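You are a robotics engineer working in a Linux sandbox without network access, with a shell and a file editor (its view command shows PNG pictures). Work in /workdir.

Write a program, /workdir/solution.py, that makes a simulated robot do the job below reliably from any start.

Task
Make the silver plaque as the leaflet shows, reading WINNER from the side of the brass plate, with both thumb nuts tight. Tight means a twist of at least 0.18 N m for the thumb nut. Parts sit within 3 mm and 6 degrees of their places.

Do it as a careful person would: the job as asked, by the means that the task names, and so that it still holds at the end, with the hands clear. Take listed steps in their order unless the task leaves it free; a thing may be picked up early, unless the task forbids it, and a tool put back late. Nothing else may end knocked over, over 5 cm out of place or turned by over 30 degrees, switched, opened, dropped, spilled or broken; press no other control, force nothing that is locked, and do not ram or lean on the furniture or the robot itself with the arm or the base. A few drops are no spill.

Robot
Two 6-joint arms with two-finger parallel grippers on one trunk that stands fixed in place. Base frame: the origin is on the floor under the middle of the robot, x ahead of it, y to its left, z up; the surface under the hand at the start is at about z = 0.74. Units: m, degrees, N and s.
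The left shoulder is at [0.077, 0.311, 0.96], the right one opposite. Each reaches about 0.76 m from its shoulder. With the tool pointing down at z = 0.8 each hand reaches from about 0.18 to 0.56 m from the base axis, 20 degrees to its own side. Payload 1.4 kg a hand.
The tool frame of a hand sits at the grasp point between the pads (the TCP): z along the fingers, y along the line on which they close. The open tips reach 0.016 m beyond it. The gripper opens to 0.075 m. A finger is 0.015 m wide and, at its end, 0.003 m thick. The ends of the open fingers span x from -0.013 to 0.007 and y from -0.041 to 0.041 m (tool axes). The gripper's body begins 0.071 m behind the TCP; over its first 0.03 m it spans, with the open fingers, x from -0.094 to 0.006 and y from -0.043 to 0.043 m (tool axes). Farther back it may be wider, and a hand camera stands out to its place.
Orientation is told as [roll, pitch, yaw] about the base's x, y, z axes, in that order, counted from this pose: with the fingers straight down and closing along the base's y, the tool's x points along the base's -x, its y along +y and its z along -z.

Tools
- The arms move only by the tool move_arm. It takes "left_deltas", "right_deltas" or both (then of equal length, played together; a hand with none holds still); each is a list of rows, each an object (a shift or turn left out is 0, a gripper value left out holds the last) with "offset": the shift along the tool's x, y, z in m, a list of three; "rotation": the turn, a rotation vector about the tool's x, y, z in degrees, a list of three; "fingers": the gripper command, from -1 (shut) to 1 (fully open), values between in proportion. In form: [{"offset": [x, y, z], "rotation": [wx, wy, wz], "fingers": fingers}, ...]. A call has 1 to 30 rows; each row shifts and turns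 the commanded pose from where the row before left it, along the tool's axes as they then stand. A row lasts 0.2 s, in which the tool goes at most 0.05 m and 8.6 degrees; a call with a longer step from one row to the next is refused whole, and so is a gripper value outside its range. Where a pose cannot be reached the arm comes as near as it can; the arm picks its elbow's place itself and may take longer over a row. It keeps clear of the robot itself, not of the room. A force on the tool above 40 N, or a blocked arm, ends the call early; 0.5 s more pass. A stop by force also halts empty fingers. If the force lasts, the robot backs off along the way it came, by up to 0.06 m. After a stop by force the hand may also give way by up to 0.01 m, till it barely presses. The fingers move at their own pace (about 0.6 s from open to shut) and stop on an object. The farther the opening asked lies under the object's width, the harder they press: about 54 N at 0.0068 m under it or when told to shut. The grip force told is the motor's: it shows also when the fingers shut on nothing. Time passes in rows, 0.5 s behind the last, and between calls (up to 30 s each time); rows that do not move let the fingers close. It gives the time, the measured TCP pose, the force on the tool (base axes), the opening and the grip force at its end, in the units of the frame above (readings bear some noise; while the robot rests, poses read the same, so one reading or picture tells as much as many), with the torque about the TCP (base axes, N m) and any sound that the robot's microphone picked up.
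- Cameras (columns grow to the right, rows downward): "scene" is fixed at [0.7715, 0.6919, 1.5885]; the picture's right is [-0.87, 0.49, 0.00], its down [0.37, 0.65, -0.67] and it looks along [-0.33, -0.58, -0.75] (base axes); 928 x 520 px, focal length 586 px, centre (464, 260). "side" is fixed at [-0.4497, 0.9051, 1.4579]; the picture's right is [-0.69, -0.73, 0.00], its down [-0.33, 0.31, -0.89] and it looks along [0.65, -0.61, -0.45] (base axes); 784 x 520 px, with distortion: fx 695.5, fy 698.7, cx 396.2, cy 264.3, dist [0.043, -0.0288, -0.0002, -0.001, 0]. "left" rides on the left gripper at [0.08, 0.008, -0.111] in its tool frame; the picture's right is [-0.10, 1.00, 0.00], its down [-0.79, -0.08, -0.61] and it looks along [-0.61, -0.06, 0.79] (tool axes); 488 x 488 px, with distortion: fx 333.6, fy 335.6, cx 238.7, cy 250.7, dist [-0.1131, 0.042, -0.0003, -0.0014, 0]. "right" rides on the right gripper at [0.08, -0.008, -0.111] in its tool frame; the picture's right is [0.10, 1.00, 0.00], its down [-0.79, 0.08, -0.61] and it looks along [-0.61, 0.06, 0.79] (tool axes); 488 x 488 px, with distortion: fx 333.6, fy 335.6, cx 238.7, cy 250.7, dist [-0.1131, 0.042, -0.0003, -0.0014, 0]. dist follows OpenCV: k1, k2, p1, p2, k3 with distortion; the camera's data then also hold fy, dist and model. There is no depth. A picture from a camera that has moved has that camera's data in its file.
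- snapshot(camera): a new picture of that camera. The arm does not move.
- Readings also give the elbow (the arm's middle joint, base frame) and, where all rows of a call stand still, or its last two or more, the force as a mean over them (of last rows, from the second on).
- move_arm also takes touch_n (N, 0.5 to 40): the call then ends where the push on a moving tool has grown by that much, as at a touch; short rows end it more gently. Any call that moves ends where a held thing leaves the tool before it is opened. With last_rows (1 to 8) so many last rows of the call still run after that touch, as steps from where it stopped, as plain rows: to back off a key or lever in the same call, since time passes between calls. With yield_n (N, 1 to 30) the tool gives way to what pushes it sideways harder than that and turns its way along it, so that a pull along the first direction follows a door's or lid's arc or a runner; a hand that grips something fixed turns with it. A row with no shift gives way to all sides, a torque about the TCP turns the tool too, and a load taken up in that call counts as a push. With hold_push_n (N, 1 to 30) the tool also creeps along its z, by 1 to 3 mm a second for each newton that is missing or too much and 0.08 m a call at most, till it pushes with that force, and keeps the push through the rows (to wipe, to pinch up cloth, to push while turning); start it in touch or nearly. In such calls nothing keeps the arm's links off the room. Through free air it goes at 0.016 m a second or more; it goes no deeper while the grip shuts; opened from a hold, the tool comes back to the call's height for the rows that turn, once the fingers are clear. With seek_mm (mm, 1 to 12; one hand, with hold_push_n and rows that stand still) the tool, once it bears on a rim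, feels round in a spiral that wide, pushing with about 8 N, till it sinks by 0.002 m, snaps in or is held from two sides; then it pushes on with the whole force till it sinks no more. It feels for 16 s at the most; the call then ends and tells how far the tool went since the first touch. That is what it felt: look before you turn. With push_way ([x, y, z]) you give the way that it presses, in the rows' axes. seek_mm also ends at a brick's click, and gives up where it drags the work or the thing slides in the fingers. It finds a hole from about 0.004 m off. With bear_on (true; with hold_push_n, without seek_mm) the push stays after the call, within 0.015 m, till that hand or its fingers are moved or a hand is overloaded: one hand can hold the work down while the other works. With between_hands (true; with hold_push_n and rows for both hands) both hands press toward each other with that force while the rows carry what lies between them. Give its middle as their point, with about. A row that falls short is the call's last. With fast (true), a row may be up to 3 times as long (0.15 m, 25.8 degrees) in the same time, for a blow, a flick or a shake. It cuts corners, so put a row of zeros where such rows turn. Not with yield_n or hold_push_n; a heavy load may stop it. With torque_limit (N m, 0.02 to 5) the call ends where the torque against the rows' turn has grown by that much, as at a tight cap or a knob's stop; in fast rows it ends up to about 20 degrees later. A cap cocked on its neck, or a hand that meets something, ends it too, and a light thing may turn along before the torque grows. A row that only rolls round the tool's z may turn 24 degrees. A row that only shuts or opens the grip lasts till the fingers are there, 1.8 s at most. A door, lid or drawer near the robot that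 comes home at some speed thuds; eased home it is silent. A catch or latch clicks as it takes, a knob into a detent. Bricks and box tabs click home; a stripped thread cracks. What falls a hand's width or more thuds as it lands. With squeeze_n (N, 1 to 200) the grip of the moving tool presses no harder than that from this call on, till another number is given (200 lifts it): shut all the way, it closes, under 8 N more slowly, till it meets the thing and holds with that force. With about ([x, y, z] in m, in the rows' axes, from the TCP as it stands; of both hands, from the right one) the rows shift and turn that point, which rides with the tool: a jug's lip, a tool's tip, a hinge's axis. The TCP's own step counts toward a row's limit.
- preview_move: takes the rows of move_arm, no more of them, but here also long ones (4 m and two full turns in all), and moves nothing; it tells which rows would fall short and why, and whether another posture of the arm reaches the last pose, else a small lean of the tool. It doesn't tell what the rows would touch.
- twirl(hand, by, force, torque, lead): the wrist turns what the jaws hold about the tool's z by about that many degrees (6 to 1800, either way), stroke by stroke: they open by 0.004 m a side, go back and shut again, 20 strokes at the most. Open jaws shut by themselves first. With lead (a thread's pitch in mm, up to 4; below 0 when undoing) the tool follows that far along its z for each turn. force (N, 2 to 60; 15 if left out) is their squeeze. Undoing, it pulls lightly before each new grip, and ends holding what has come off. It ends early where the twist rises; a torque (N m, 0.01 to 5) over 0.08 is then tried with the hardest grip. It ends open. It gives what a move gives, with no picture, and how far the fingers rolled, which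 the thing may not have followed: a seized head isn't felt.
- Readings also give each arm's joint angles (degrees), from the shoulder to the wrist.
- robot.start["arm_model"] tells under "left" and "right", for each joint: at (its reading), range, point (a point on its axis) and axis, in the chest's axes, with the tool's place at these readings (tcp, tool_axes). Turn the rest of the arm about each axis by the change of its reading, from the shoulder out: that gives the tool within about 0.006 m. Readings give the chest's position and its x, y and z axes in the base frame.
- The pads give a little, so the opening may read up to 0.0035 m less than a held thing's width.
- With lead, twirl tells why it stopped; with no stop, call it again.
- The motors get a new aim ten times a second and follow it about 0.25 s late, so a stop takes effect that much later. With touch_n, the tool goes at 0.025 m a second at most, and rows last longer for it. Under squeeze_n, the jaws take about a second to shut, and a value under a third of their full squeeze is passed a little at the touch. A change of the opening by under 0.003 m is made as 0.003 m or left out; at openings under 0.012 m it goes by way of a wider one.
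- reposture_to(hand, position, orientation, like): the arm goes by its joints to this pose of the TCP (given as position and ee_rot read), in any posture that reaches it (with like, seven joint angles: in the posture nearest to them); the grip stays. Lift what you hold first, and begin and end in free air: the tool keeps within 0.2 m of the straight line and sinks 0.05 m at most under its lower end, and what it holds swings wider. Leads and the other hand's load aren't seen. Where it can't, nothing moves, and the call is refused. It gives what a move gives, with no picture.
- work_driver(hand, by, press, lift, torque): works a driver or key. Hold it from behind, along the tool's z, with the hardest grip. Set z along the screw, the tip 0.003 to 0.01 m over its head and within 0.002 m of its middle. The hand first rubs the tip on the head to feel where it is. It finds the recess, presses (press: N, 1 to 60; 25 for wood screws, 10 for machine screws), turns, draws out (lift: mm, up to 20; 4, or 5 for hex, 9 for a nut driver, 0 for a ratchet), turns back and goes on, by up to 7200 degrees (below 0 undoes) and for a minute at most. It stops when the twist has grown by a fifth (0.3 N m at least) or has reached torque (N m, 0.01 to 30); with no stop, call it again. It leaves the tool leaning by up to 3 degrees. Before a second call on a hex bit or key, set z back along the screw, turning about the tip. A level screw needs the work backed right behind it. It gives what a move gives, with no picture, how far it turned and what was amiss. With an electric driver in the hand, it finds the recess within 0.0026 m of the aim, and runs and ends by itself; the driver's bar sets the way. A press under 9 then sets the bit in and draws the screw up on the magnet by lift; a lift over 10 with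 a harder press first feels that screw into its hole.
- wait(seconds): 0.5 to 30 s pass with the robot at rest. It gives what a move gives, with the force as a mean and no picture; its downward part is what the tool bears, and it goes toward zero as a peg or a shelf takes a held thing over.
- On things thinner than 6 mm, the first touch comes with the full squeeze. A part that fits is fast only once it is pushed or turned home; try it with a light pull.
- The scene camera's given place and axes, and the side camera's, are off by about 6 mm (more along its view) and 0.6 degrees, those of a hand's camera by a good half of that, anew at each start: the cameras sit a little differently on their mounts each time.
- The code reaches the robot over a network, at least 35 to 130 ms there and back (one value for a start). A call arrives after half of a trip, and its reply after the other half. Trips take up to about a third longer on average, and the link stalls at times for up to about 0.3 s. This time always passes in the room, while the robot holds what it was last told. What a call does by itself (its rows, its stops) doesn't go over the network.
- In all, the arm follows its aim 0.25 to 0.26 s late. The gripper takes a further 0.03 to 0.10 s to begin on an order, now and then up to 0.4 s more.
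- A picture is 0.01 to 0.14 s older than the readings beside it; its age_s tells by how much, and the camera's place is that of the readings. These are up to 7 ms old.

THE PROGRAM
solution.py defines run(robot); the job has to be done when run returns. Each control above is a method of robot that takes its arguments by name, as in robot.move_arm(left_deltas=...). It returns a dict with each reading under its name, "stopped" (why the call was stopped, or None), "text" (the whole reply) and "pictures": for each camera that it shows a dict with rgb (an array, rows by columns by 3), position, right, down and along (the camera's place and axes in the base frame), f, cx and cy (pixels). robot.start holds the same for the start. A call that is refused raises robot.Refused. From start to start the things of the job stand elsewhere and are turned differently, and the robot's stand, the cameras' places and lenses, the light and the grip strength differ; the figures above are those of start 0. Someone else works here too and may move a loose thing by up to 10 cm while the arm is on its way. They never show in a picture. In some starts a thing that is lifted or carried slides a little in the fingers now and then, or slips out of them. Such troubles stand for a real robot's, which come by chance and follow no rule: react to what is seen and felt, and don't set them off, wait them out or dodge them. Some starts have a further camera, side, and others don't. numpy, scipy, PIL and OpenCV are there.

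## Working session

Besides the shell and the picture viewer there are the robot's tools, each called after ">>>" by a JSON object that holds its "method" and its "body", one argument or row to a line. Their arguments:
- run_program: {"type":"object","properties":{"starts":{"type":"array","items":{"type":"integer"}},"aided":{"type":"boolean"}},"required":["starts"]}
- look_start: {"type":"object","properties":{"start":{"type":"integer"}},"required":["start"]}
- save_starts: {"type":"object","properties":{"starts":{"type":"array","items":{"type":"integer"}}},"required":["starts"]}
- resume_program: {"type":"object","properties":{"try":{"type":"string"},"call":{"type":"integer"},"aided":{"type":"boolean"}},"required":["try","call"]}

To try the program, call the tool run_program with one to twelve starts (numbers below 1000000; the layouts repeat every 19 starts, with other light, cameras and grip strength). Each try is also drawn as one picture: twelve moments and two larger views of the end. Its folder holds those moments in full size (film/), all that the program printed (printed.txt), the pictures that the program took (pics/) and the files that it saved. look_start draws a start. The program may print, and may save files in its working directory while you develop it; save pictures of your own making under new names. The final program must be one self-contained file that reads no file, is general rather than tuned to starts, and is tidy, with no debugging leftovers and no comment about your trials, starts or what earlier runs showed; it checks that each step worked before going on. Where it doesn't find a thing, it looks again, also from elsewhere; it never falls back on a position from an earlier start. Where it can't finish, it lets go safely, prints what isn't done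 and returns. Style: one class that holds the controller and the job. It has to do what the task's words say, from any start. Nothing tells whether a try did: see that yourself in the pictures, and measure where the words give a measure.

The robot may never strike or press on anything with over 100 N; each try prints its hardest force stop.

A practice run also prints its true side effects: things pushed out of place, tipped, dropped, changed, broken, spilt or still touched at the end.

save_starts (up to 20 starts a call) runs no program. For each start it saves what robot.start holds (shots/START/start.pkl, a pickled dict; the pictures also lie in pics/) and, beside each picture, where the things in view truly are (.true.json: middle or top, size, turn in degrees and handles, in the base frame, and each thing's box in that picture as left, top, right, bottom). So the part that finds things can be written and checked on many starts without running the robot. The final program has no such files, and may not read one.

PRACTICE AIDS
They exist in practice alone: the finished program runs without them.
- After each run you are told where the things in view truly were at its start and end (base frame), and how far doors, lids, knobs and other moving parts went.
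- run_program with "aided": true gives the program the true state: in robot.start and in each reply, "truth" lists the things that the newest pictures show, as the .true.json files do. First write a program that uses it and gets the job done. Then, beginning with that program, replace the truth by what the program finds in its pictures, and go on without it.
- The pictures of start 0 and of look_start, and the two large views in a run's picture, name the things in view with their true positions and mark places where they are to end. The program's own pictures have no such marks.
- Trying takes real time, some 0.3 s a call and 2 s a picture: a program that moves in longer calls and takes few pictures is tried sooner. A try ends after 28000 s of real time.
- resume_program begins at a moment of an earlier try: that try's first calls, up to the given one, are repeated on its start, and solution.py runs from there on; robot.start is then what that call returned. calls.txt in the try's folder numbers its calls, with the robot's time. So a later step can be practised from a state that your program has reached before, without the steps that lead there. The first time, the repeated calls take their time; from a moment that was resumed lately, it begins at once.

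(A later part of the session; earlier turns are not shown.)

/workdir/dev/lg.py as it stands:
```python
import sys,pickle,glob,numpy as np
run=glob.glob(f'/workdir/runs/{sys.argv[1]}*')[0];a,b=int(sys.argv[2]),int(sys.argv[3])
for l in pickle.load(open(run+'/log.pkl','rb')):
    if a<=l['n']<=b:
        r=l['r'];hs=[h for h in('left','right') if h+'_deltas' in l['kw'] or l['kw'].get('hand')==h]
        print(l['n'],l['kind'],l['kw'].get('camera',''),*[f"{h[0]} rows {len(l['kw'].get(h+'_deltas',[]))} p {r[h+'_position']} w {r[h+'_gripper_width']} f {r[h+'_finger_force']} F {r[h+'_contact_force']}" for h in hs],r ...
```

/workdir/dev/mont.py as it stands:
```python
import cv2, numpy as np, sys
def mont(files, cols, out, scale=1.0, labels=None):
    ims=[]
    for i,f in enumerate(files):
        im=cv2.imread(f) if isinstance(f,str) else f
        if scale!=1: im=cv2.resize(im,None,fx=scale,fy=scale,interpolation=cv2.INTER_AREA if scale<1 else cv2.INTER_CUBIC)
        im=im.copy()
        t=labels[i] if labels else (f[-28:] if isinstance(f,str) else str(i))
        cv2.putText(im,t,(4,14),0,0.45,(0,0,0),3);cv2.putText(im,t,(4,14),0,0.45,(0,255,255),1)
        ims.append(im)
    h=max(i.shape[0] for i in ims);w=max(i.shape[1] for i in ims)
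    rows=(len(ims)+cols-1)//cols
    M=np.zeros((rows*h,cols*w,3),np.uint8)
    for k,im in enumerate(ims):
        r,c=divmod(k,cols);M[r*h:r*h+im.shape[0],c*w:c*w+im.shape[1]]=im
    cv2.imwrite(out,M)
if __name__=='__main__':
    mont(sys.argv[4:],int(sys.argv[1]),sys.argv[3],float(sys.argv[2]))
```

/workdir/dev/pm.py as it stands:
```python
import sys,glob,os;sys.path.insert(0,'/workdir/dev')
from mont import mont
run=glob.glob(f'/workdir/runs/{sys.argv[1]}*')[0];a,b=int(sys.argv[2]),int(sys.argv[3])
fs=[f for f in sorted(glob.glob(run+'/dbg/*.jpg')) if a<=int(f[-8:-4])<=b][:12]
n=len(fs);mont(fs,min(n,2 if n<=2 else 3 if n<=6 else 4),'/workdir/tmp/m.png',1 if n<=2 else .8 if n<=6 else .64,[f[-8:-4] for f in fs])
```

>>> {"method": "run_program", "body": {
  "starts": [102,103,104,105,106,107]
}}

```text
start 102: the program ran to its end; ended at 1253 s after 714 calls; force stops 0; side effects: none; picture: runs/023_start102/film.png
truly, at the start (base frame, m): backing strip middle [0.508, 0.065, 0.765], turned -90.0 degrees; window strip middle [0.42, 0.065, 0.765], turned -90.0 degrees; star tile middle [0.619, -0.199, 0.759], turned -116.0 degrees; letter w tile middle [0.42, 0.315, 0.759], turned 0.0 degrees; letter i tile middle [0.444, -0.307, 0.755], turned -131.0 degrees; letter n tile middle [0.64, 0.355, 0.759], turned 121.0 degrees; letter n tile middle [0.463, -0.203, 0.759], turned 14.0 degrees; letter e tile middle [0.56, 0.315, 0.759], turned -180.0 degrees; letter r tile middle [0.493, 0.394, 0.759], turned -144.0 degrees; star tile middle [0.387, -0.276, 0.759], turned -170.0 degrees; thumb nut middle [0.632, 0.41, 0.76], turned -155.0 degrees; thumb nut middle [0.698, -0.292, 0.76], turned 4.0 degrees; letter t tile middle [0.42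, -0.185, 0.759], turned -180.0 degrees; strip rest middle [0.465, 0.065, 0.755], turned -90.0 degrees; letter l tile middle [0.49, 0.315, 0.759], turned -90.0 degrees; plaque base middle [0.622, 0.065, 0.775], turned -90.0 degrees
truly, at the end (base frame, m): backing strip middle [0.632, 0.064, 0.777], turned -90.0 degrees; window strip middle [0.632, 0.064, 0.785], turned -90.0 degrees; star tile middle [0.631, 0.186, 0.791], turned 90.0 degrees; letter w tile middle [0.631, 0.152, 0.791], turned -90.0 degrees; letter i tile middle [0.631, 0.116, 0.791], turned -89.0 degrees; letter n tile middle [0.631, 0.047, 0.791], turned 90.0 degrees; letter n tile middle [0.631, 0.081, 0.791], turned 90.0 degrees; letter e tile middle [0.632, 0.011, 0.791], turned -90.0 degrees; letter r tile middle [0.632, -0.023, 0.791], turned -90.0 degrees; star tile middle [0.632, -0.059, 0.791], turned -90.0 degrees; thumb nut middle [0.631, 0.232, 0.8], turned 47.0 degrees; thumb nut middle [0.633, -0.104, 0.8], turned 44.0 degrees; letter l tile middle [0.49, 0.315, 0.759], turned -90.0 degrees; letter t tile middle [0.42, -0.185, 0.759], turned -180.0 degrees
129 move_arm STOPPED stopped in row 8 (left hand): the held thing left the tool; the commanded pose is now the 
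[131 t=204 r=220] TURN BACK base ['left']
The plaque is finished.
[714 t=1253 r=1563] END

start 103: the program ran to its end; ended at 1090 s after 606 calls; force stops 0; side effects: none; picture: runs/023_start103/film.png
truly, at the start (base frame, m): backing strip middle [0.558, 0.015, 0.765], turned -90.0 degrees; window strip middle [0.47, 0.015, 0.765], turned -90.0 degrees; star tile middle [0.744, -0.245, 0.759], turned -58.0 degrees; letter w tile middle [0.47, 0.265, 0.759], turned 0.0 degrees; letter i tile middle [0.429, -0.287, 0.759], turned -65.0 degrees; letter n tile middle [0.505, 0.35, 0.759], turned -167.0 degrees; letter n tile middle [0.517, -0.215, 0.759], turned -176.0 degrees; letter e tile middle [0.759, 0.266, 0.759], turned 117.0 degrees; letter r tile middle [0.559, 0.322, 0.759], turned 58.0 degrees; star tile middle [0.544, -0.332, 0.759], turned 115.0 degrees; thumb nut middle [0.684, 0.39, 0.752], turned 173.0 degrees; thumb nut middle [0.491, -0.337, 0.76], turned 86.0 degrees; letter t tile middle [0.47, -0.235, 0.759], turned -180.0 degrees; strip rest middle [0.515, 0.015, 0.755], turned -90.0 degrees; letter l tile middle [0.54, 0.265, 0.759], turned -90.0 degrees; plaque base middle [0.672, 0.015, 0.775], turned -90.0 degrees
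truly, at the end (base frame, m): backing strip middle [0.685, 0.019, 0.777], turned -91.0 degrees; window strip middle [0.685, 0.019, 0.785], turned -91.0 degrees; star tile middle [0.744, -0.245, 0.759], turned -58.0 degrees; letter w tile middle [0.686, 0.107, 0.791], turned -91.0 degrees; letter i tile middle [0.686, 0.072, 0.791], turned 89.0 degrees; letter n tile middle [0.685, 0.002, 0.791], turned 89.0 degrees; letter n tile middle [0.685, 0.037, 0.791], turned -91.0 degrees; letter e tile middle [0.759, 0.266, 0.759], turned 117.0 degrees; letter r tile middle [0.559, 0.322, 0.759], turned 58.0 degrees; star tile middle [0.544, -0.332, 0.759], turned 115.0 degrees; thumb nut middle [0.688, 0.188, 0.8], turned 167.0 degrees; thumb nut middle [0.682, -0.148, 0.8], turned -93.0 degrees; letter t tile middle [0.47, -0.235, 0.759], turned -180.0 degrees; letter l tile middle [0.54, 0.265, 0.759], turned -90.0 degrees
[431 t=798 r=1023] RECOVER I 6 None None
[436 t=810 r=1031] RECOVER I 13 None None
[454 t=842 r=1060] RECOVER I 14 None None
[512 t=951 r=1172] RECOVER E 5 None None
[514 t=955 r=1175] RECOVER E 16 None None
[516 t=958 r=1177] RECOVER E 17 None None
[518 t=961 r=1180] RECOVER E 18 None None
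[520 t=964 r=1182] RECOVER E 19 None None
[522 t=966 r=1184] RECOVER E 20 None None
Not done: fitting E in window 6; fitting R in window 7; fitting star in window 1; fitting star in window 8; checking the tiles; putting the plaque back in its place; seeing all tiles in their windows
[606 t=1090 r=1350] END

start 104: the program ran to its end; ended at 1988 s after 1055 calls; force stops 0; side effects: none; picture: runs/023_start104/film.png
truly, at the start (base frame, m): backing strip middle [0.508, 0.015, 0.765], turned -90.0 degrees; window strip middle [0.42, 0.015, 0.765], turned -90.0 degrees; star tile middle [0.539, -0.254, 0.759], turned 58.0 degrees; letter w tile middle [0.42, 0.265, 0.759], turned 0.0 degrees; letter i tile middle [0.475, -0.31, 0.759], turned -157.0 degrees; letter n tile middle [0.462, 0.365, 0.759], turned 34.0 degrees; letter n tile middle [0.467, -0.221, 0.759], turned 100.0 degrees; letter e tile middle [0.385, 0.367, 0.759], turned -33.0 degrees; letter r tile middle [0.645, 0.366, 0.759], turned 122.0 degrees; star tile middle [0.712, -0.352, 0.757], turned -17.0 degrees; thumb nut middle [0.663, 0.249, 0.76], turned -37.0 degrees; thumb nut middle [0.61, -0.27, 0.76], turned 60.0 degrees; strip rest middle [0.465, 0.015, 0.755], turned -90.0 degrees; letter l tile middle [0.49, 0.265, 0.759], turned -90.0 degrees; letter t tile middle [0.42, -0.235, 0.759], turned 180.0 degrees; plaque base middle [0.622, 0.015, 0.775], turned -90.0 degrees
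truly, at the end (base frame, m): backing strip middle [0.633, 0.016, 0.777], turned -90.0 degrees; window strip middle [0.633, 0.016, 0.785], turned -90.0 degrees; star tile middle [0.633, -0.107, 0.791], turned -90.0 degrees; letter w tile middle [0.633, 0.103, 0.791], turned -90.0 degrees; letter i tile middle [0.633, 0.068, 0.791], turned -90.0 degrees; letter n tile middle [0.633, -0.001, 0.791], turned -90.0 degrees; letter n tile middle [0.633, 0.033, 0.791], turned 90.0 degrees; letter e tile middle [0.633, -0.036, 0.791], turned -90.0 degrees; letter r tile middle [0.633, -0.071, 0.791], turned -90.0 degrees; star tile middle [0.633, 0.139, 0.791], turned -90.0 degrees; thumb nut middle [0.633, 0.183, 0.8], turned -90.0 degrees; thumb nut middle [0.632, -0.153, 0.8], turned 69.0 degrees; letter t tile middle [0.42, -0.235, 0.759], turned 180.0 degrees; letter l tile middle [0.49, 0.265, 0.759], turned -90.0 degrees
[213 t=324 r=400] TURN BACK window []
[579 t=984 r=1314] RECOVER R 6 None None
[627 t=1071 r=1394] RECOVER star 10 None None
[641 t=1098 r=1417] RECOVER star 12 None None
Not done: checking the tiles; putting the plaque back in its place; seeing all tiles in their windows
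[1055 t=1988 r=2134] END

start 105: the program ran to its end; ended at 1556 s after 939 calls; force stops 0; side effects: none; picture: runs/023_start105/film.png
truly, at the start (base frame, m): backing strip middle [0.458, 0.165, 0.765], turned -90.0 degrees; window strip middle [0.37, 0.165, 0.765], turned -90.0 degrees; star tile middle [0.524, -0.084, 0.759], turned 73.0 degrees; letter w tile middle [0.37, 0.415, 0.759], turned 0.0 degrees; letter i tile middle [0.599, -0.116, 0.759], turned 171.0 degrees; letter n tile middle [0.396, 0.485, 0.759], turned 77.0 degrees; letter n tile middle [0.416, -0.082, 0.759], turned -77.0 degrees; letter e tile middle [0.605, 0.505, 0.759], turned 8.0 degrees; letter r tile middle [0.493, 0.398, 0.759], turned -61.0 degrees; star tile middle [0.538, -0.143, 0.759], turned -28.0 degrees; thumb nut middle [0.611, 0.403, 0.76], turned 143.0 degrees; thumb nut middle [0.399, -0.237, 0.751], turned 67.0 degrees; strip rest middle [0.415, 0.165, 0.755], turned -90.0 degrees; letter l tile middle [0.44, 0.415, 0.759], turned -90.0 degrees; letter t tile middle [0.37, -0.085, 0.759], turned -180.0 degrees; plaque base middle [0.572, 0.165, 0.775], turned -90.0 degrees
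truly, at the end (base frame, m): backing strip middle [0.583, 0.164, 0.777], turned -90.0 degrees; window strip middle [0.583, 0.164, 0.785], turned -90.0 degrees; star tile middle [0.582, 0.286, 0.791], turned 90.0 degrees; letter w tile middle [0.582, 0.251, 0.791], turned -90.0 degrees; letter i tile middle [0.582, 0.216, 0.791], turned -90.0 degrees; letter n tile middle [0.582, 0.146, 0.791], turned -90.0 degrees; letter n tile middle [0.582, 0.181, 0.791], turned -90.0 degrees; letter e tile middle [0.583, 0.111, 0.791], turned -90.0 degrees; letter r tile middle [0.583, 0.076, 0.791], turned -90.0 degrees; star tile middle [0.583, 0.041, 0.791], turned 90.0 degrees; thumb nut middle [0.583, 0.331, 0.8], turned 147.0 degrees; thumb nut middle [0.583, -0.005, 0.8], turned -112.0 degrees; letter l tile middle [0.44, 0.415, 0.759], turned -90.0 degrees; strip rest middle [0.418, 0.166, 0.755], turned -92.0 degrees; letter t tile middle [0.37, -0.085, 0.759], turned -180.0 degrees
[247 t=442 r=575] RECOVER nut 12 None None
[250 t=452 r=583] RECOVER nut 13 None None
[252 t=454 r=586] RECOVER nut 14 None None
[254 t=456 r=589] RECOVER nut 15 None None
[623 t=1014 r=1319] RECOVER I 9 None None
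[734 t=1211 r=1568] RECOVER E 5 left 29.0
The plaque is finished.
[939 t=1556 r=1980] END

start 106: the program ran to its end; ended at 354 s after 186 calls; force stops 0; side effects: none; picture: runs/023_start106/film.png
truly, at the start (base frame, m): backing strip middle [0.458, 0.015, 0.765], turned -90.0 degrees; window strip middle [0.37, 0.015, 0.765], turned -90.0 degrees; star tile middle [0.535, -0.252, 0.759], turned 119.0 degrees; letter w tile middle [0.37, 0.265, 0.759], turned 0.0 degrees; letter i tile middle [0.409, -0.344, 0.759], turned -63.0 degrees; letter n tile middle [0.398, 0.343, 0.759], turned -105.0 degrees; letter n tile middle [0.473, -0.237, 0.759], turned -73.0 degrees; letter e tile middle [0.639, 0.334, 0.759], turned 8.0 degrees; letter r tile middle [0.488, 0.383, 0.756], turned -170.0 degrees; star tile middle [0.583, -0.318, 0.759], turned 145.0 degrees; thumb nut middle [0.543, 0.255, 0.76], turned -74.0 degrees; thumb nut middle [0.667, -0.284, 0.76], turned 13.0 degrees; letter l tile middle [0.44, 0.265, 0.759], turned -90.0 degrees; letter t tile middle [0.37, -0.235, 0.759], turned -180.0 degrees; towel middle [0.634, 0.54, 0.764], its own corners [[0.589, 0.665, 0.741], [0.689, 0.558, 0.741], [0.519, 0.458, 0.745], [0.66, 0.65, 0.767]], 16% lying open
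truly, at the end (base frame, m): backing strip middle [0.472, 0.02, 0.787], turned -90.0 degrees; window strip middle [0.374, 0.017, 0.765], turned -90.0 degrees; star tile middle [0.535, -0.252, 0.759], turned 119.0 degrees; letter w tile middle [0.37, 0.265, 0.759], turned 0.0 degrees; letter i tile middle [0.409, -0.344, 0.759], turned -63.0 degrees; letter n tile middle [0.398, 0.343, 0.759], turned -105.0 degrees; letter n tile middle [0.473, -0.237, 0.759], turned -73.0 degrees; letter e tile middle [0.639, 0.334, 0.759], turned 8.0 degrees; letter r tile middle [0.488, 0.383, 0.756], turned -170.0 degrees; star tile middle [0.583, -0.318, 0.759], turned 145.0 degrees; thumb nut middle [0.543, 0.255, 0.76], turned -74.0 degrees; thumb nut middle [0.667, -0.284, 0.76], turned 13.0 degrees; letter l tile middle [0.44, 0.265, 0.759], turned -90.0 degrees; letter t tile middle [0.37, -0.235, 0.759], turned -180.0 degrees; towel middle [0.634, 0.54, 0.764], its own corners [[0.589, 0.665, 0.741], [0.689, 0.558, 0.741], [0.519, 0.458, 0.745], [0.66, 0.65, 0.767]], 16% lying open
[155 t=257 r=311] relocate window 8 2
[161 t=276 r=321] relocate window 8 2
[167 t=293 r=331] relocate window 8 2
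[173 t=313 r=342] relocate window 8 2
[179 t=332 r=352] relocate window 8 2
[185 t=349 r=362] relocate window 8 2
Not done: fitting the window strip; bringing the base forward; tightening the left nut; tightening the right nut; fitting W in window 2; fitting I in window 3; fitting N in window 4; fitting N in window 5; fitting E in window 6; fitting R in window 7; fitting star in window 1; fitting star in window 8; checking the tiles; putting the plaque back in its place; seeing all tiles in their windows
[186 t=354 r=364] END

start 107: the program ran to its end; ended at 1141 s after 634 calls; force stops 0; side effects: none; picture: runs/023_start107/film.png
truly, at the start (base frame, m): backing strip middle [0.508, 0.115, 0.765], turned -90.0 degrees; window strip middle [0.42, 0.115, 0.765], turned -90.0 degrees; star tile middle [0.574, -0.113, 0.759], turned 79.0 degrees; letter w tile middle [0.42, 0.365, 0.759], turned 0.0 degrees; letter i tile middle [0.377, -0.202, 0.759], turned 106.0 degrees; letter n tile middle [0.587, 0.455, 0.759], turned 9.0 degrees; letter n tile middle [0.509, -0.157, 0.759], turned -169.0 degrees; letter e tile middle [0.372, 0.395, 0.759], turned -30.0 degrees; letter r tile middle [0.431, 0.447, 0.759], turned 79.0 degrees; star tile middle [0.442, -0.24, 0.759], turned -85.0 degrees; thumb nut middle [0.523, 0.456, 0.76], turned 39.0 degrees; thumb nut middle [0.569, -0.197, 0.76], turned -153.0 degrees; strip rest middle [0.465, 0.115, 0.755], turned -90.0 degrees; letter l tile middle [0.49, 0.365, 0.759], turned -90.0 degrees; letter t tile middle [0.42, -0.135, 0.759], turned 180.0 degrees; plaque base middle [0.622, 0.115, 0.775], turned -90.0 degrees
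truly, at the end (base frame, m): backing strip middle [0.635, 0.113, 0.777], turned -91.0 degrees; window strip middle [0.636, 0.113, 0.785], turned -91.0 degrees; star tile middle [0.637, 0.235, 0.791], turned -91.0 degrees; letter w tile middle [0.637, 0.201, 0.791], turned -91.0 degrees; letter i tile middle [0.636, 0.166, 0.791], turned 89.0 degrees; letter n tile middle [0.635, 0.096, 0.791], turned -91.0 degrees; letter n tile middle [0.635, 0.131, 0.791], turned -91.0 degrees; letter e tile middle [0.634, 0.061, 0.791], turned -91.0 degrees; letter r tile middle [0.634, 0.026, 0.791], turned -91.0 degrees; star tile middle [0.633, -0.01, 0.791], turned -91.0 degrees; thumb nut middle [0.638, 0.281, 0.8], turned 157.0 degrees; thumb nut middle [0.633, -0.055, 0.8], turned -133.0 degrees; letter l tile middle [0.49, 0.365, 0.759], turned -90.0 degrees; letter t tile middle [0.42, -0.135, 0.759], turned 180.0 degrees; strip rest middle [0.464, 0.112, 0.755], turned -91.0 degrees
[37 t=82 r=71] relocate backing 8 2
[376 t=716 r=968] RECOVER I 8 None None
The plaque is finished.
[634 t=1141 r=1455] END
```

```bash
cd /workdir; grep -h MEASURE runs/023*/say.txt | cut -d' ' -f5-; for s in 103 105; do echo == $s; grep "fetch\|RECOVER\|search\|unseen" runs/023_start$s/say.txt | cut -c1-110 | sed 's/np.float64//; s/ r=[0-9]*//' | grep -B1 -A1 "None\|unseen\|RECOVER" | head -48; done; echo == 106;  grep -v "CHECKP\|land" runs/023_start106/say.txt | cut -c1-110 | head -16
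```

```text
left cw -0.14@1.8 -0.15@1.7 -0.07@2.7 0.01@2.8 0.08@3.3 0.16@3.7 0.16@4.1 0.25@4.5 0.31@4.9 25.2
right ccw 0.11@-1.6 0.19@-1.8 0.10@-2.8 0.01@-3.6 -0.02@-3.9 -0.07@-4.3 -0.10@-4.8 -0.31@-5.1 -0.24@-5.4 25.2
left cw 0.11@0.5 0.09@0.7 0.31@0.9 0.19@1.6 0.27@2.3 0.22@3.2 0.25@3.9 0.23@5.1 0.17@5.8 26.9
right ccw 0.09@-1.7 0.16@-1.6 0.02@-3.0 0.00@-3.2 -0.04@-3.8 -0.06@-4.0 -0.14@-4.6 -0.22@-5.1 -0.25@-5.3 25.3
left cw -0.04@1.3 -0.02@1.9 -0.07@3.3 -0.10@3.6 -0.04@4.6 -0.03@4.7 0.05@5.2 0.10@5.6 0.23@6.1 25.3
right ccw -0.12@-0.2 -0.19@-0.3 -0.28@-0.5 -0.38@-0.9 -0.36@-1.9 -0.33@-2.4 -0.26@-3.1 -0.31@-4.4 -0.31@-5.2 27.0
left cw 0.15@0.1 0.14@0.3 0.34@0.5 0.28@1.1 0.27@1.7 0.30@2.1 0.38@2.9 0.43@3.6 0.38@4.2 26.9
right ccw -0.17@-0.1 -0.25@-0.2 -0.36@-0.4 -0.42@-0.7 -0.47@-1.2 -0.48@-2.0 -0.43@-2.6 -0.43@-3.4 -0.45@-4.2 25.5
left cw 0.16@0.1 0.22@0.2 0.30@0.3 0.39@0.6 0.45@1.0 0.45@1.4 0.49@1.9 0.48@3.3 0.41@4.3 26.8
right ccw -0.10@-0.2 -0.17@-0.5 -0.35@-0.7 -0.31@-1.3 -0.33@-2.0 -0.29@-2.9 -0.25@-3.6 -0.25@-4.7 -0.19@-5.3 27.0
== 103
[427 t=787] fetch I 6 [ 442.8 -291.5  759.4] tilt 0 ('right', False, 7.8, (43.0))
[431 t=798] RECOVER I 6 None None
[431 t=798] search I [ 442.8 -291.5  759.4]
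[433 t=803] fetch I 13 [ 443.  -291.3  759.4] tilt 1 ('right', False, 7.9, (43.0))
[436 t=810] RECOVER I 13 None None
[436 t=810] search I [ 443.  -291.3  759.4]
[438 t=814] fetch I 14 [ 443.1 -291.2  759.3] tilt 1 ('right', False, 7.9, (43.0))
[449 t=836] unseen in hand I 14
[454 t=842] RECOVER I 14 None None
[454 t=842] search I [452.6 250.7 761.5]
--
[495 t=920] fetch N 1 [516.1 345.4 759.2] tilt 0 ('left', True, 4.8, (47.0))
[512 t=951] fetch E 5 [770.1 262.9 760.3] tilt 1 None
[512 t=951] RECOVER E 5 None None
[512 t=951] search E [770.1 262.9 760.3]
[514 t=955] fetch E 16 [770.4 263.7 760. ] tilt 1 None
[514 t=955] RECOVER E 16 None None
[514 t=955] search E [770.4 263.7 760. ]
[516 t=958] fetch E 17 [770.1 262.7 759.7] tilt 1 None
[516 t=958] RECOVER E 17 None None
[516 t=958] search E [770.1 262.7 759.7]
[518 t=961] fetch E 18 [770.1 263.2 759.6] tilt 1 None
[518 t=961] RECOVER E 18 None None
[518 t=961] search E [770.1 263.2 759.6]
[520 t=964] fetch E 19 [770.4 262.7 759.7] tilt 1 None
[520 t=964] RECOVER E 19 None None
[520 t=964] search E [770.4 262.7 759.7]
[522 t=966] fetch E 20 [770.2 262.5 759.7] tilt 1 None
[522 t=966] RECOVER E 20 None None
== 105
[245 t=439] search nut [ 407.  -128.5  759. ]
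[247 t=442] fetch nut 12 [ 435.7 -250.4  748.3] tilt 180 None
[247 t=442] RECOVER nut 12 None None
[247 t=442] search nut [ 435.7 -250.4  748.3]
[250 t=452] fetch nut 13 [ 435.4 -250.7  748.6] tilt 180 None
[250 t=452] RECOVER nut 13 None None
[250 t=452] search nut [ 435.4 -250.7  748.6]
[252 t=454] fetch nut 14 [ 435.5 -250.4  748.7] tilt 180 None
[252 t=454] RECOVER nut 14 None None
[252 t=454] search nut [ 435.5 -250.4  748.7]
[254 t=456] fetch nut 15 [ 435.6 -250.4  748.7] tilt 180 None
[254 t=456] RECOVER nut 15 None None
[254 t=456] search nut [ 435.6 -250.4  748.7]
[256 t=459] fetch nut 16 [ 435.3 -249.7  748. ] tilt 180 ('left', False, 20.2, (44.0))
[268 t=487] unseen in hand nut 16
[273 t=492] fetch nut 16 [ 381.9 -179.2  763.4] tilt 93 ('right', False, 10.8, (44.0))
--
[619 t=1003] fetch I 9 [512.   94.3 759.1] tilt 0 ('left', True, 1.2, (47.0))
[623 t=1014] RECOVER I 9 None None
[623 t=1014] search I [512.   94.3 759.1]
--
[676 t=1110] fetch E 5 [616.2 498.2 758.9] tilt 1 ('left', True, 4.3, (47.0))
[684 t=1129] unseen in hand E 5
[734 t=1211] RECOVER E 5 left 29.0
[740 t=1224] search E [614.8 496.5 757.4]
== 106
[31 t=66 r=58] ['N 1', 'W 2', 'L 3', 'R 4', 'nut 5', 'E 6', 'I 7', 'T 8', 'N 9', 'star 10', 'nut 11', 'star 12
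[50 t=91 r=87] moved backing [-0.  -0.5 -0.7  0.2 -0.  -0.4]
[69 t=117 r=119] moved base [-0.2 -4.  -0.2  0.   0.1  0.2]
[85 t=140 r=141] holes [ 3.6 -0.5 41.   3.6  0.3 37.5]
[89 t=143 r=147] holes [ 3.5  1.9 19.3  3.5 -0.3 22.9]
[95 t=153 r=162] holes [-2.1  3.7 30.7 -2.1  3.3 27.5]
[100 t=161 r=175] holes [-0.   4.6 30.6 -0.1  6.5 27.5]
[105 t=170 r=188] holes [-0.5  6.  31.1 -0.5  4.7 27.7]
[110 t=178 r=202] holes [-1.1  6.1 31.2 -1.1  5.2 27.7]
[115 t=187 r=215] holes [ 1.4  6.2 31.3  1.4  5.6 27.9]
[120 t=195 r=227] holes [ 0.5  6.5 31.4  0.5  5.8 28.2]
[125 t=204 r=242] holes [ 3.   2.1 22.3  3.   3.4 27.5]
[131 t=213 r=260] holes [ 3.1  0.7 19.1  3.1  1.7 20.3]
[137 t=223 r=276] holes [-3.7  4.7 28.8 -3.7  3.3 27.3]
[142 t=231 r=291] holes [ 0.5  1.2 19.7  0.5  0.6 18.5]
[149 t=238 r=300] seated [ 0.2 -0.5 -0.1  0.2 -0.6 -0.6]
```

```bash
cd /workdir; sed -n '/CHECKPOINT fitting the backing/,/CHECKPOINT fitting the window/p' runs/023_start104/say.txt | cut -d' ' -f1,4- | sed 's/  */ /g' | paste -sd' ' | sed 's/\[[0-9]* land//g; s/ miss//g; s/\(holes[^]]*]\)/\n\1/g' | cut -c1-150; grep "review\|RECOVER\|None$" runs/023_start104/say.txt | cut -c1-100 | head -20
```

```text
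[98 CHECKPOINT fitting the backing strip [110 
holes [-3.1 0.9 36.2 -3.1 -0. 38. ]  l 14 [0.8 1. 7.3] trim [0. 0.]  r 14 [-0.1 2.3 7.6] trim [0. 0.] [115 
holes [-1.4 -2.6 9.3 -1.4 -0.5 12.7] [122 seated [-1.5 -2.2 -1.1 -1.5 -1.6 2.9] [134 
holes [-1.4 0.2 37. -1.4 2. 40.4]  l 14 [0.6 0.7 6.1] trim [0. 0.]  r 14 [0.7 1. 8. ] trim [0. 0.] [139 
holes [ 0.9 2. 26.1 0.9 1.4 27.5]  l 14 [-1.5 0.1 6.3] trim [-0.4 -0.5]  r 14 [-0.9 -1. 6.7] trim [-0.5 -0.7] [144 
holes [ 1.2 3.3 26. 1.2 1.7 27.3]  l 14 [0.7 0.8 6.4] trim [ 0.6 -0.6]  r 14 [-0. 0.8 6.5] trim [0.1 0. ] [149 
holes [ 1.2 2.6 26.1 1.2 2.2 26.9]  l 14 [-0.1 -1.1 5.8] trim [ 0.1 -1.1]  r 14 [-0.7 -1.1 6.6] trim [ 0.2 -0.5] [154 
holes [-0.1 4.1 26.3 -0.1 4.1 27.1]  l 14 [0.3 0.4 6. ] trim [ 0.2 -0.4]  r 14 [-0.3 -0.4 6.3] trim [0.7 0.3] [159 
holes [ 0.2 3.2 25.9 0.2 2.8 27. ]  l 14 [ 1.1 -0.7 6.1] trim [ 0.1 -0.7]  r 14 [0.3 0.1 5.9] trim [0.9 0.5] [165 
holes [ 0.8 2.2 26. 0.8 2. 27. ]  l 0 [2.2 0.5 5.9] trim [-0.7 -0.2]  r 14 [ 2.6 -0.7 6.4] trim [0.7 0.4] [170 
holes [-0.5 2.3 26.2 -0.5 1. 26.9]  l 14 [-2.1 0. 6.1] trim [-0.7 -0.2]  r 14 [-3.5 0.6 6. ] trim [-1.2 0.9] [175 
holes [-0.5 2.7 26.4 -0.5 2.8 26.7]  l 14 [-0.2 0. 5.7] trim [ 0.7 -0.2]  r 14 [ 0.4 -0.1 6.1] trim [1.2 0.5] [180 
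holes [ 0.5 4.3 26.1 0.5 3.2 26.8]  l 14 [2.7 1.7 6.2] trim [ 0.9 -0.3]  r 14 [ 1. -0.6 6. ] trim [0.9 0.6] [185 
holes [-0.3 3.3 26.1 -0.3 3.5 26.7]  l 14 [-1.4 -0.2 6. ] trim [-1. -1.5]  r 14 [-1.3 0.3 6.3] trim [0.3 1. ] [190 
holes [-0.1 2.4 26.3 -0.1 2.8 26.7]  l 14 [ 0.2 -0.4 5.7] trim [ 0. -1.3]  r 14 [0.4 0.1 5.6] trim [1.1 0.8] [195 
holes [ 0.8 1.9 26.7 0.8 2. 26.4]  l 14 [0.6 0.1 5.3] trim [-0.1 -1.1]  r 14 [0. 0.1 5.9] trim [0.9 0.7] [200 
holes [ 0.3 1.6 26.3 0.3 2.4 26.5]  l 14 [0.3 1.3 5.9] trim [-0.6 -1.1]  r 14 [0.4 0.2 5.8] trim [0.8 0.7] [205 
holes [ 0.5 1.7 26.5 0.5 2.5 26.5]  l 14 [-2. -1.1 5.7] trim [-0.8 -2. ]  r 14 [-1.1 -0.5 5.8] trim [0.5 0.5] [210 
holes [-1.3 2.5 26.2 -1.3 2. 26.4]  l 14 [0.3 0.3 5.8] trim [ 0.6 -1.2]  r 14 [-0.3 1.1 5.6] trim [1.3 0.9] [213 TURN BACK window [] [222 seated [-0.2
[579 t=984 r=1314] RECOVER R 6 None None
[627 t=1071 r=1394] RECOVER star 10 None None
[641 t=1098 r=1417] RECOVER star 12 None None
```

```bash
cd /workdir; python dev/pm.py 023_start104 108 122; python dev/lg.py 023_start104 110 120 | cut -c1-200 | sed 's/move_arm//; s/ F \[[^]]*\]//g'
```

```text
110 snapshot right 
111   l rows 3 p [0.5272, 0.1394, 0.8341] w 0.049 f 51.2 r rows 3 p [0.5217, -0.138, 0.8332] w 0.049 f 51.2 
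112   l rows 5 p [0.5271, 0.1388, 0.8266] w 0.049 f 50.8 r rows 5 p [0.5203, -0.1369, 0.8264] w 0.049 f 50.7 
113   l rows 21 p [0.5259, 0.1376, 0.8179] w 0.049 f 50.7 r rows 21 p [0.5199, -0.1394, 0.8168] w 0.049 f 50.9 
114 snapshot left 
115 snapshot right 
116   l rows 3 p [0.5262, 0.1372, 0.8132] w 0.049 f 51.0 r rows 3 p [0.5185, -0.1401, 0.8085] w 0.049 f 51.5 
117   l rows 2 p [0.5259, 0.1375, 0.8121] w 0.049 f 50.9 r rows 2 p [0.5177, -0.1393, 0.8079] w 0.049 f 51.1 
118   l rows 1 p [0.5261, 0.1376, 0.8124] w 0.049 f 51.0 r rows 1 p [0.5176, -0.1383, 0.8078] w 0.049 f 50.8 
119   l rows 1 p [0.5261, 0.138, 0.8122] w 0.0671 f 0.1 r rows 1 p [0.5177, -0.1388, 0.8086] w 0.0671 f 0.0 
120   l rows 6 p [0.5253, 0.1453, 0.8395] w 0.0671 f 0.1 r rows 6 p [0.5149, -0.1469, 0.837] w 0.0671 f 0.0 
```

View /workdir/tmp/m.png

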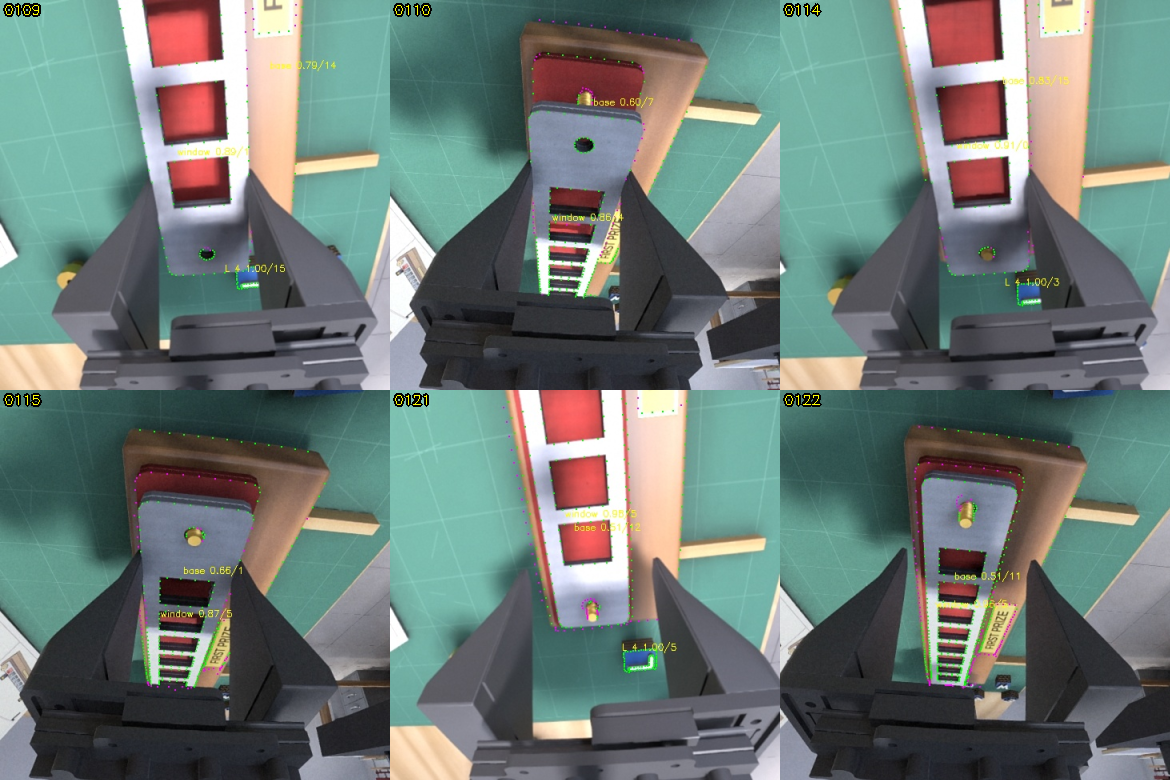

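```bash
cd /workdir; ls; wc -l src/*.py dev/*.py; ls runs | tail -20
```

```text
dev
pics
runs
shots
solution.py
src
start0
tmp
   175 src/a_head.py
   157 src/b_shapes.py
   259 src/c_core.py
   184 src/d_vision.py
   190 src/e_find.py
   333 src/f_move.py
   157 src/g_hold.py
   403 src/h_job.py
  1858 dev/core.py
     9 dev/ed.py
   110 dev/edge.py
    11 dev/err.py
    41 dev/err2.py
    19 dev/fake.py
    27 dev/final.py
    24 dev/fitall.py
    17 dev/geo.py
    87 dev/h.py
    49 dev/kin.py
     6 dev/lg.py
    55 dev/lib.py
    18 dev/mont.py
    36 dev/off.py
     5 dev/pm.py
    19 dev/sv.py
    15 dev/vis.py
    14 dev/world.py
  4278 total
014_start23
015_start23
016_start2
017_start2
017_start5
018_start27
018_start5
019_start27
020_start17
020_start5
021_start21
021_start26
022_start100
022_start101
023_start102
023_start103
023_start104
023_start105
023_start106
023_start107
```

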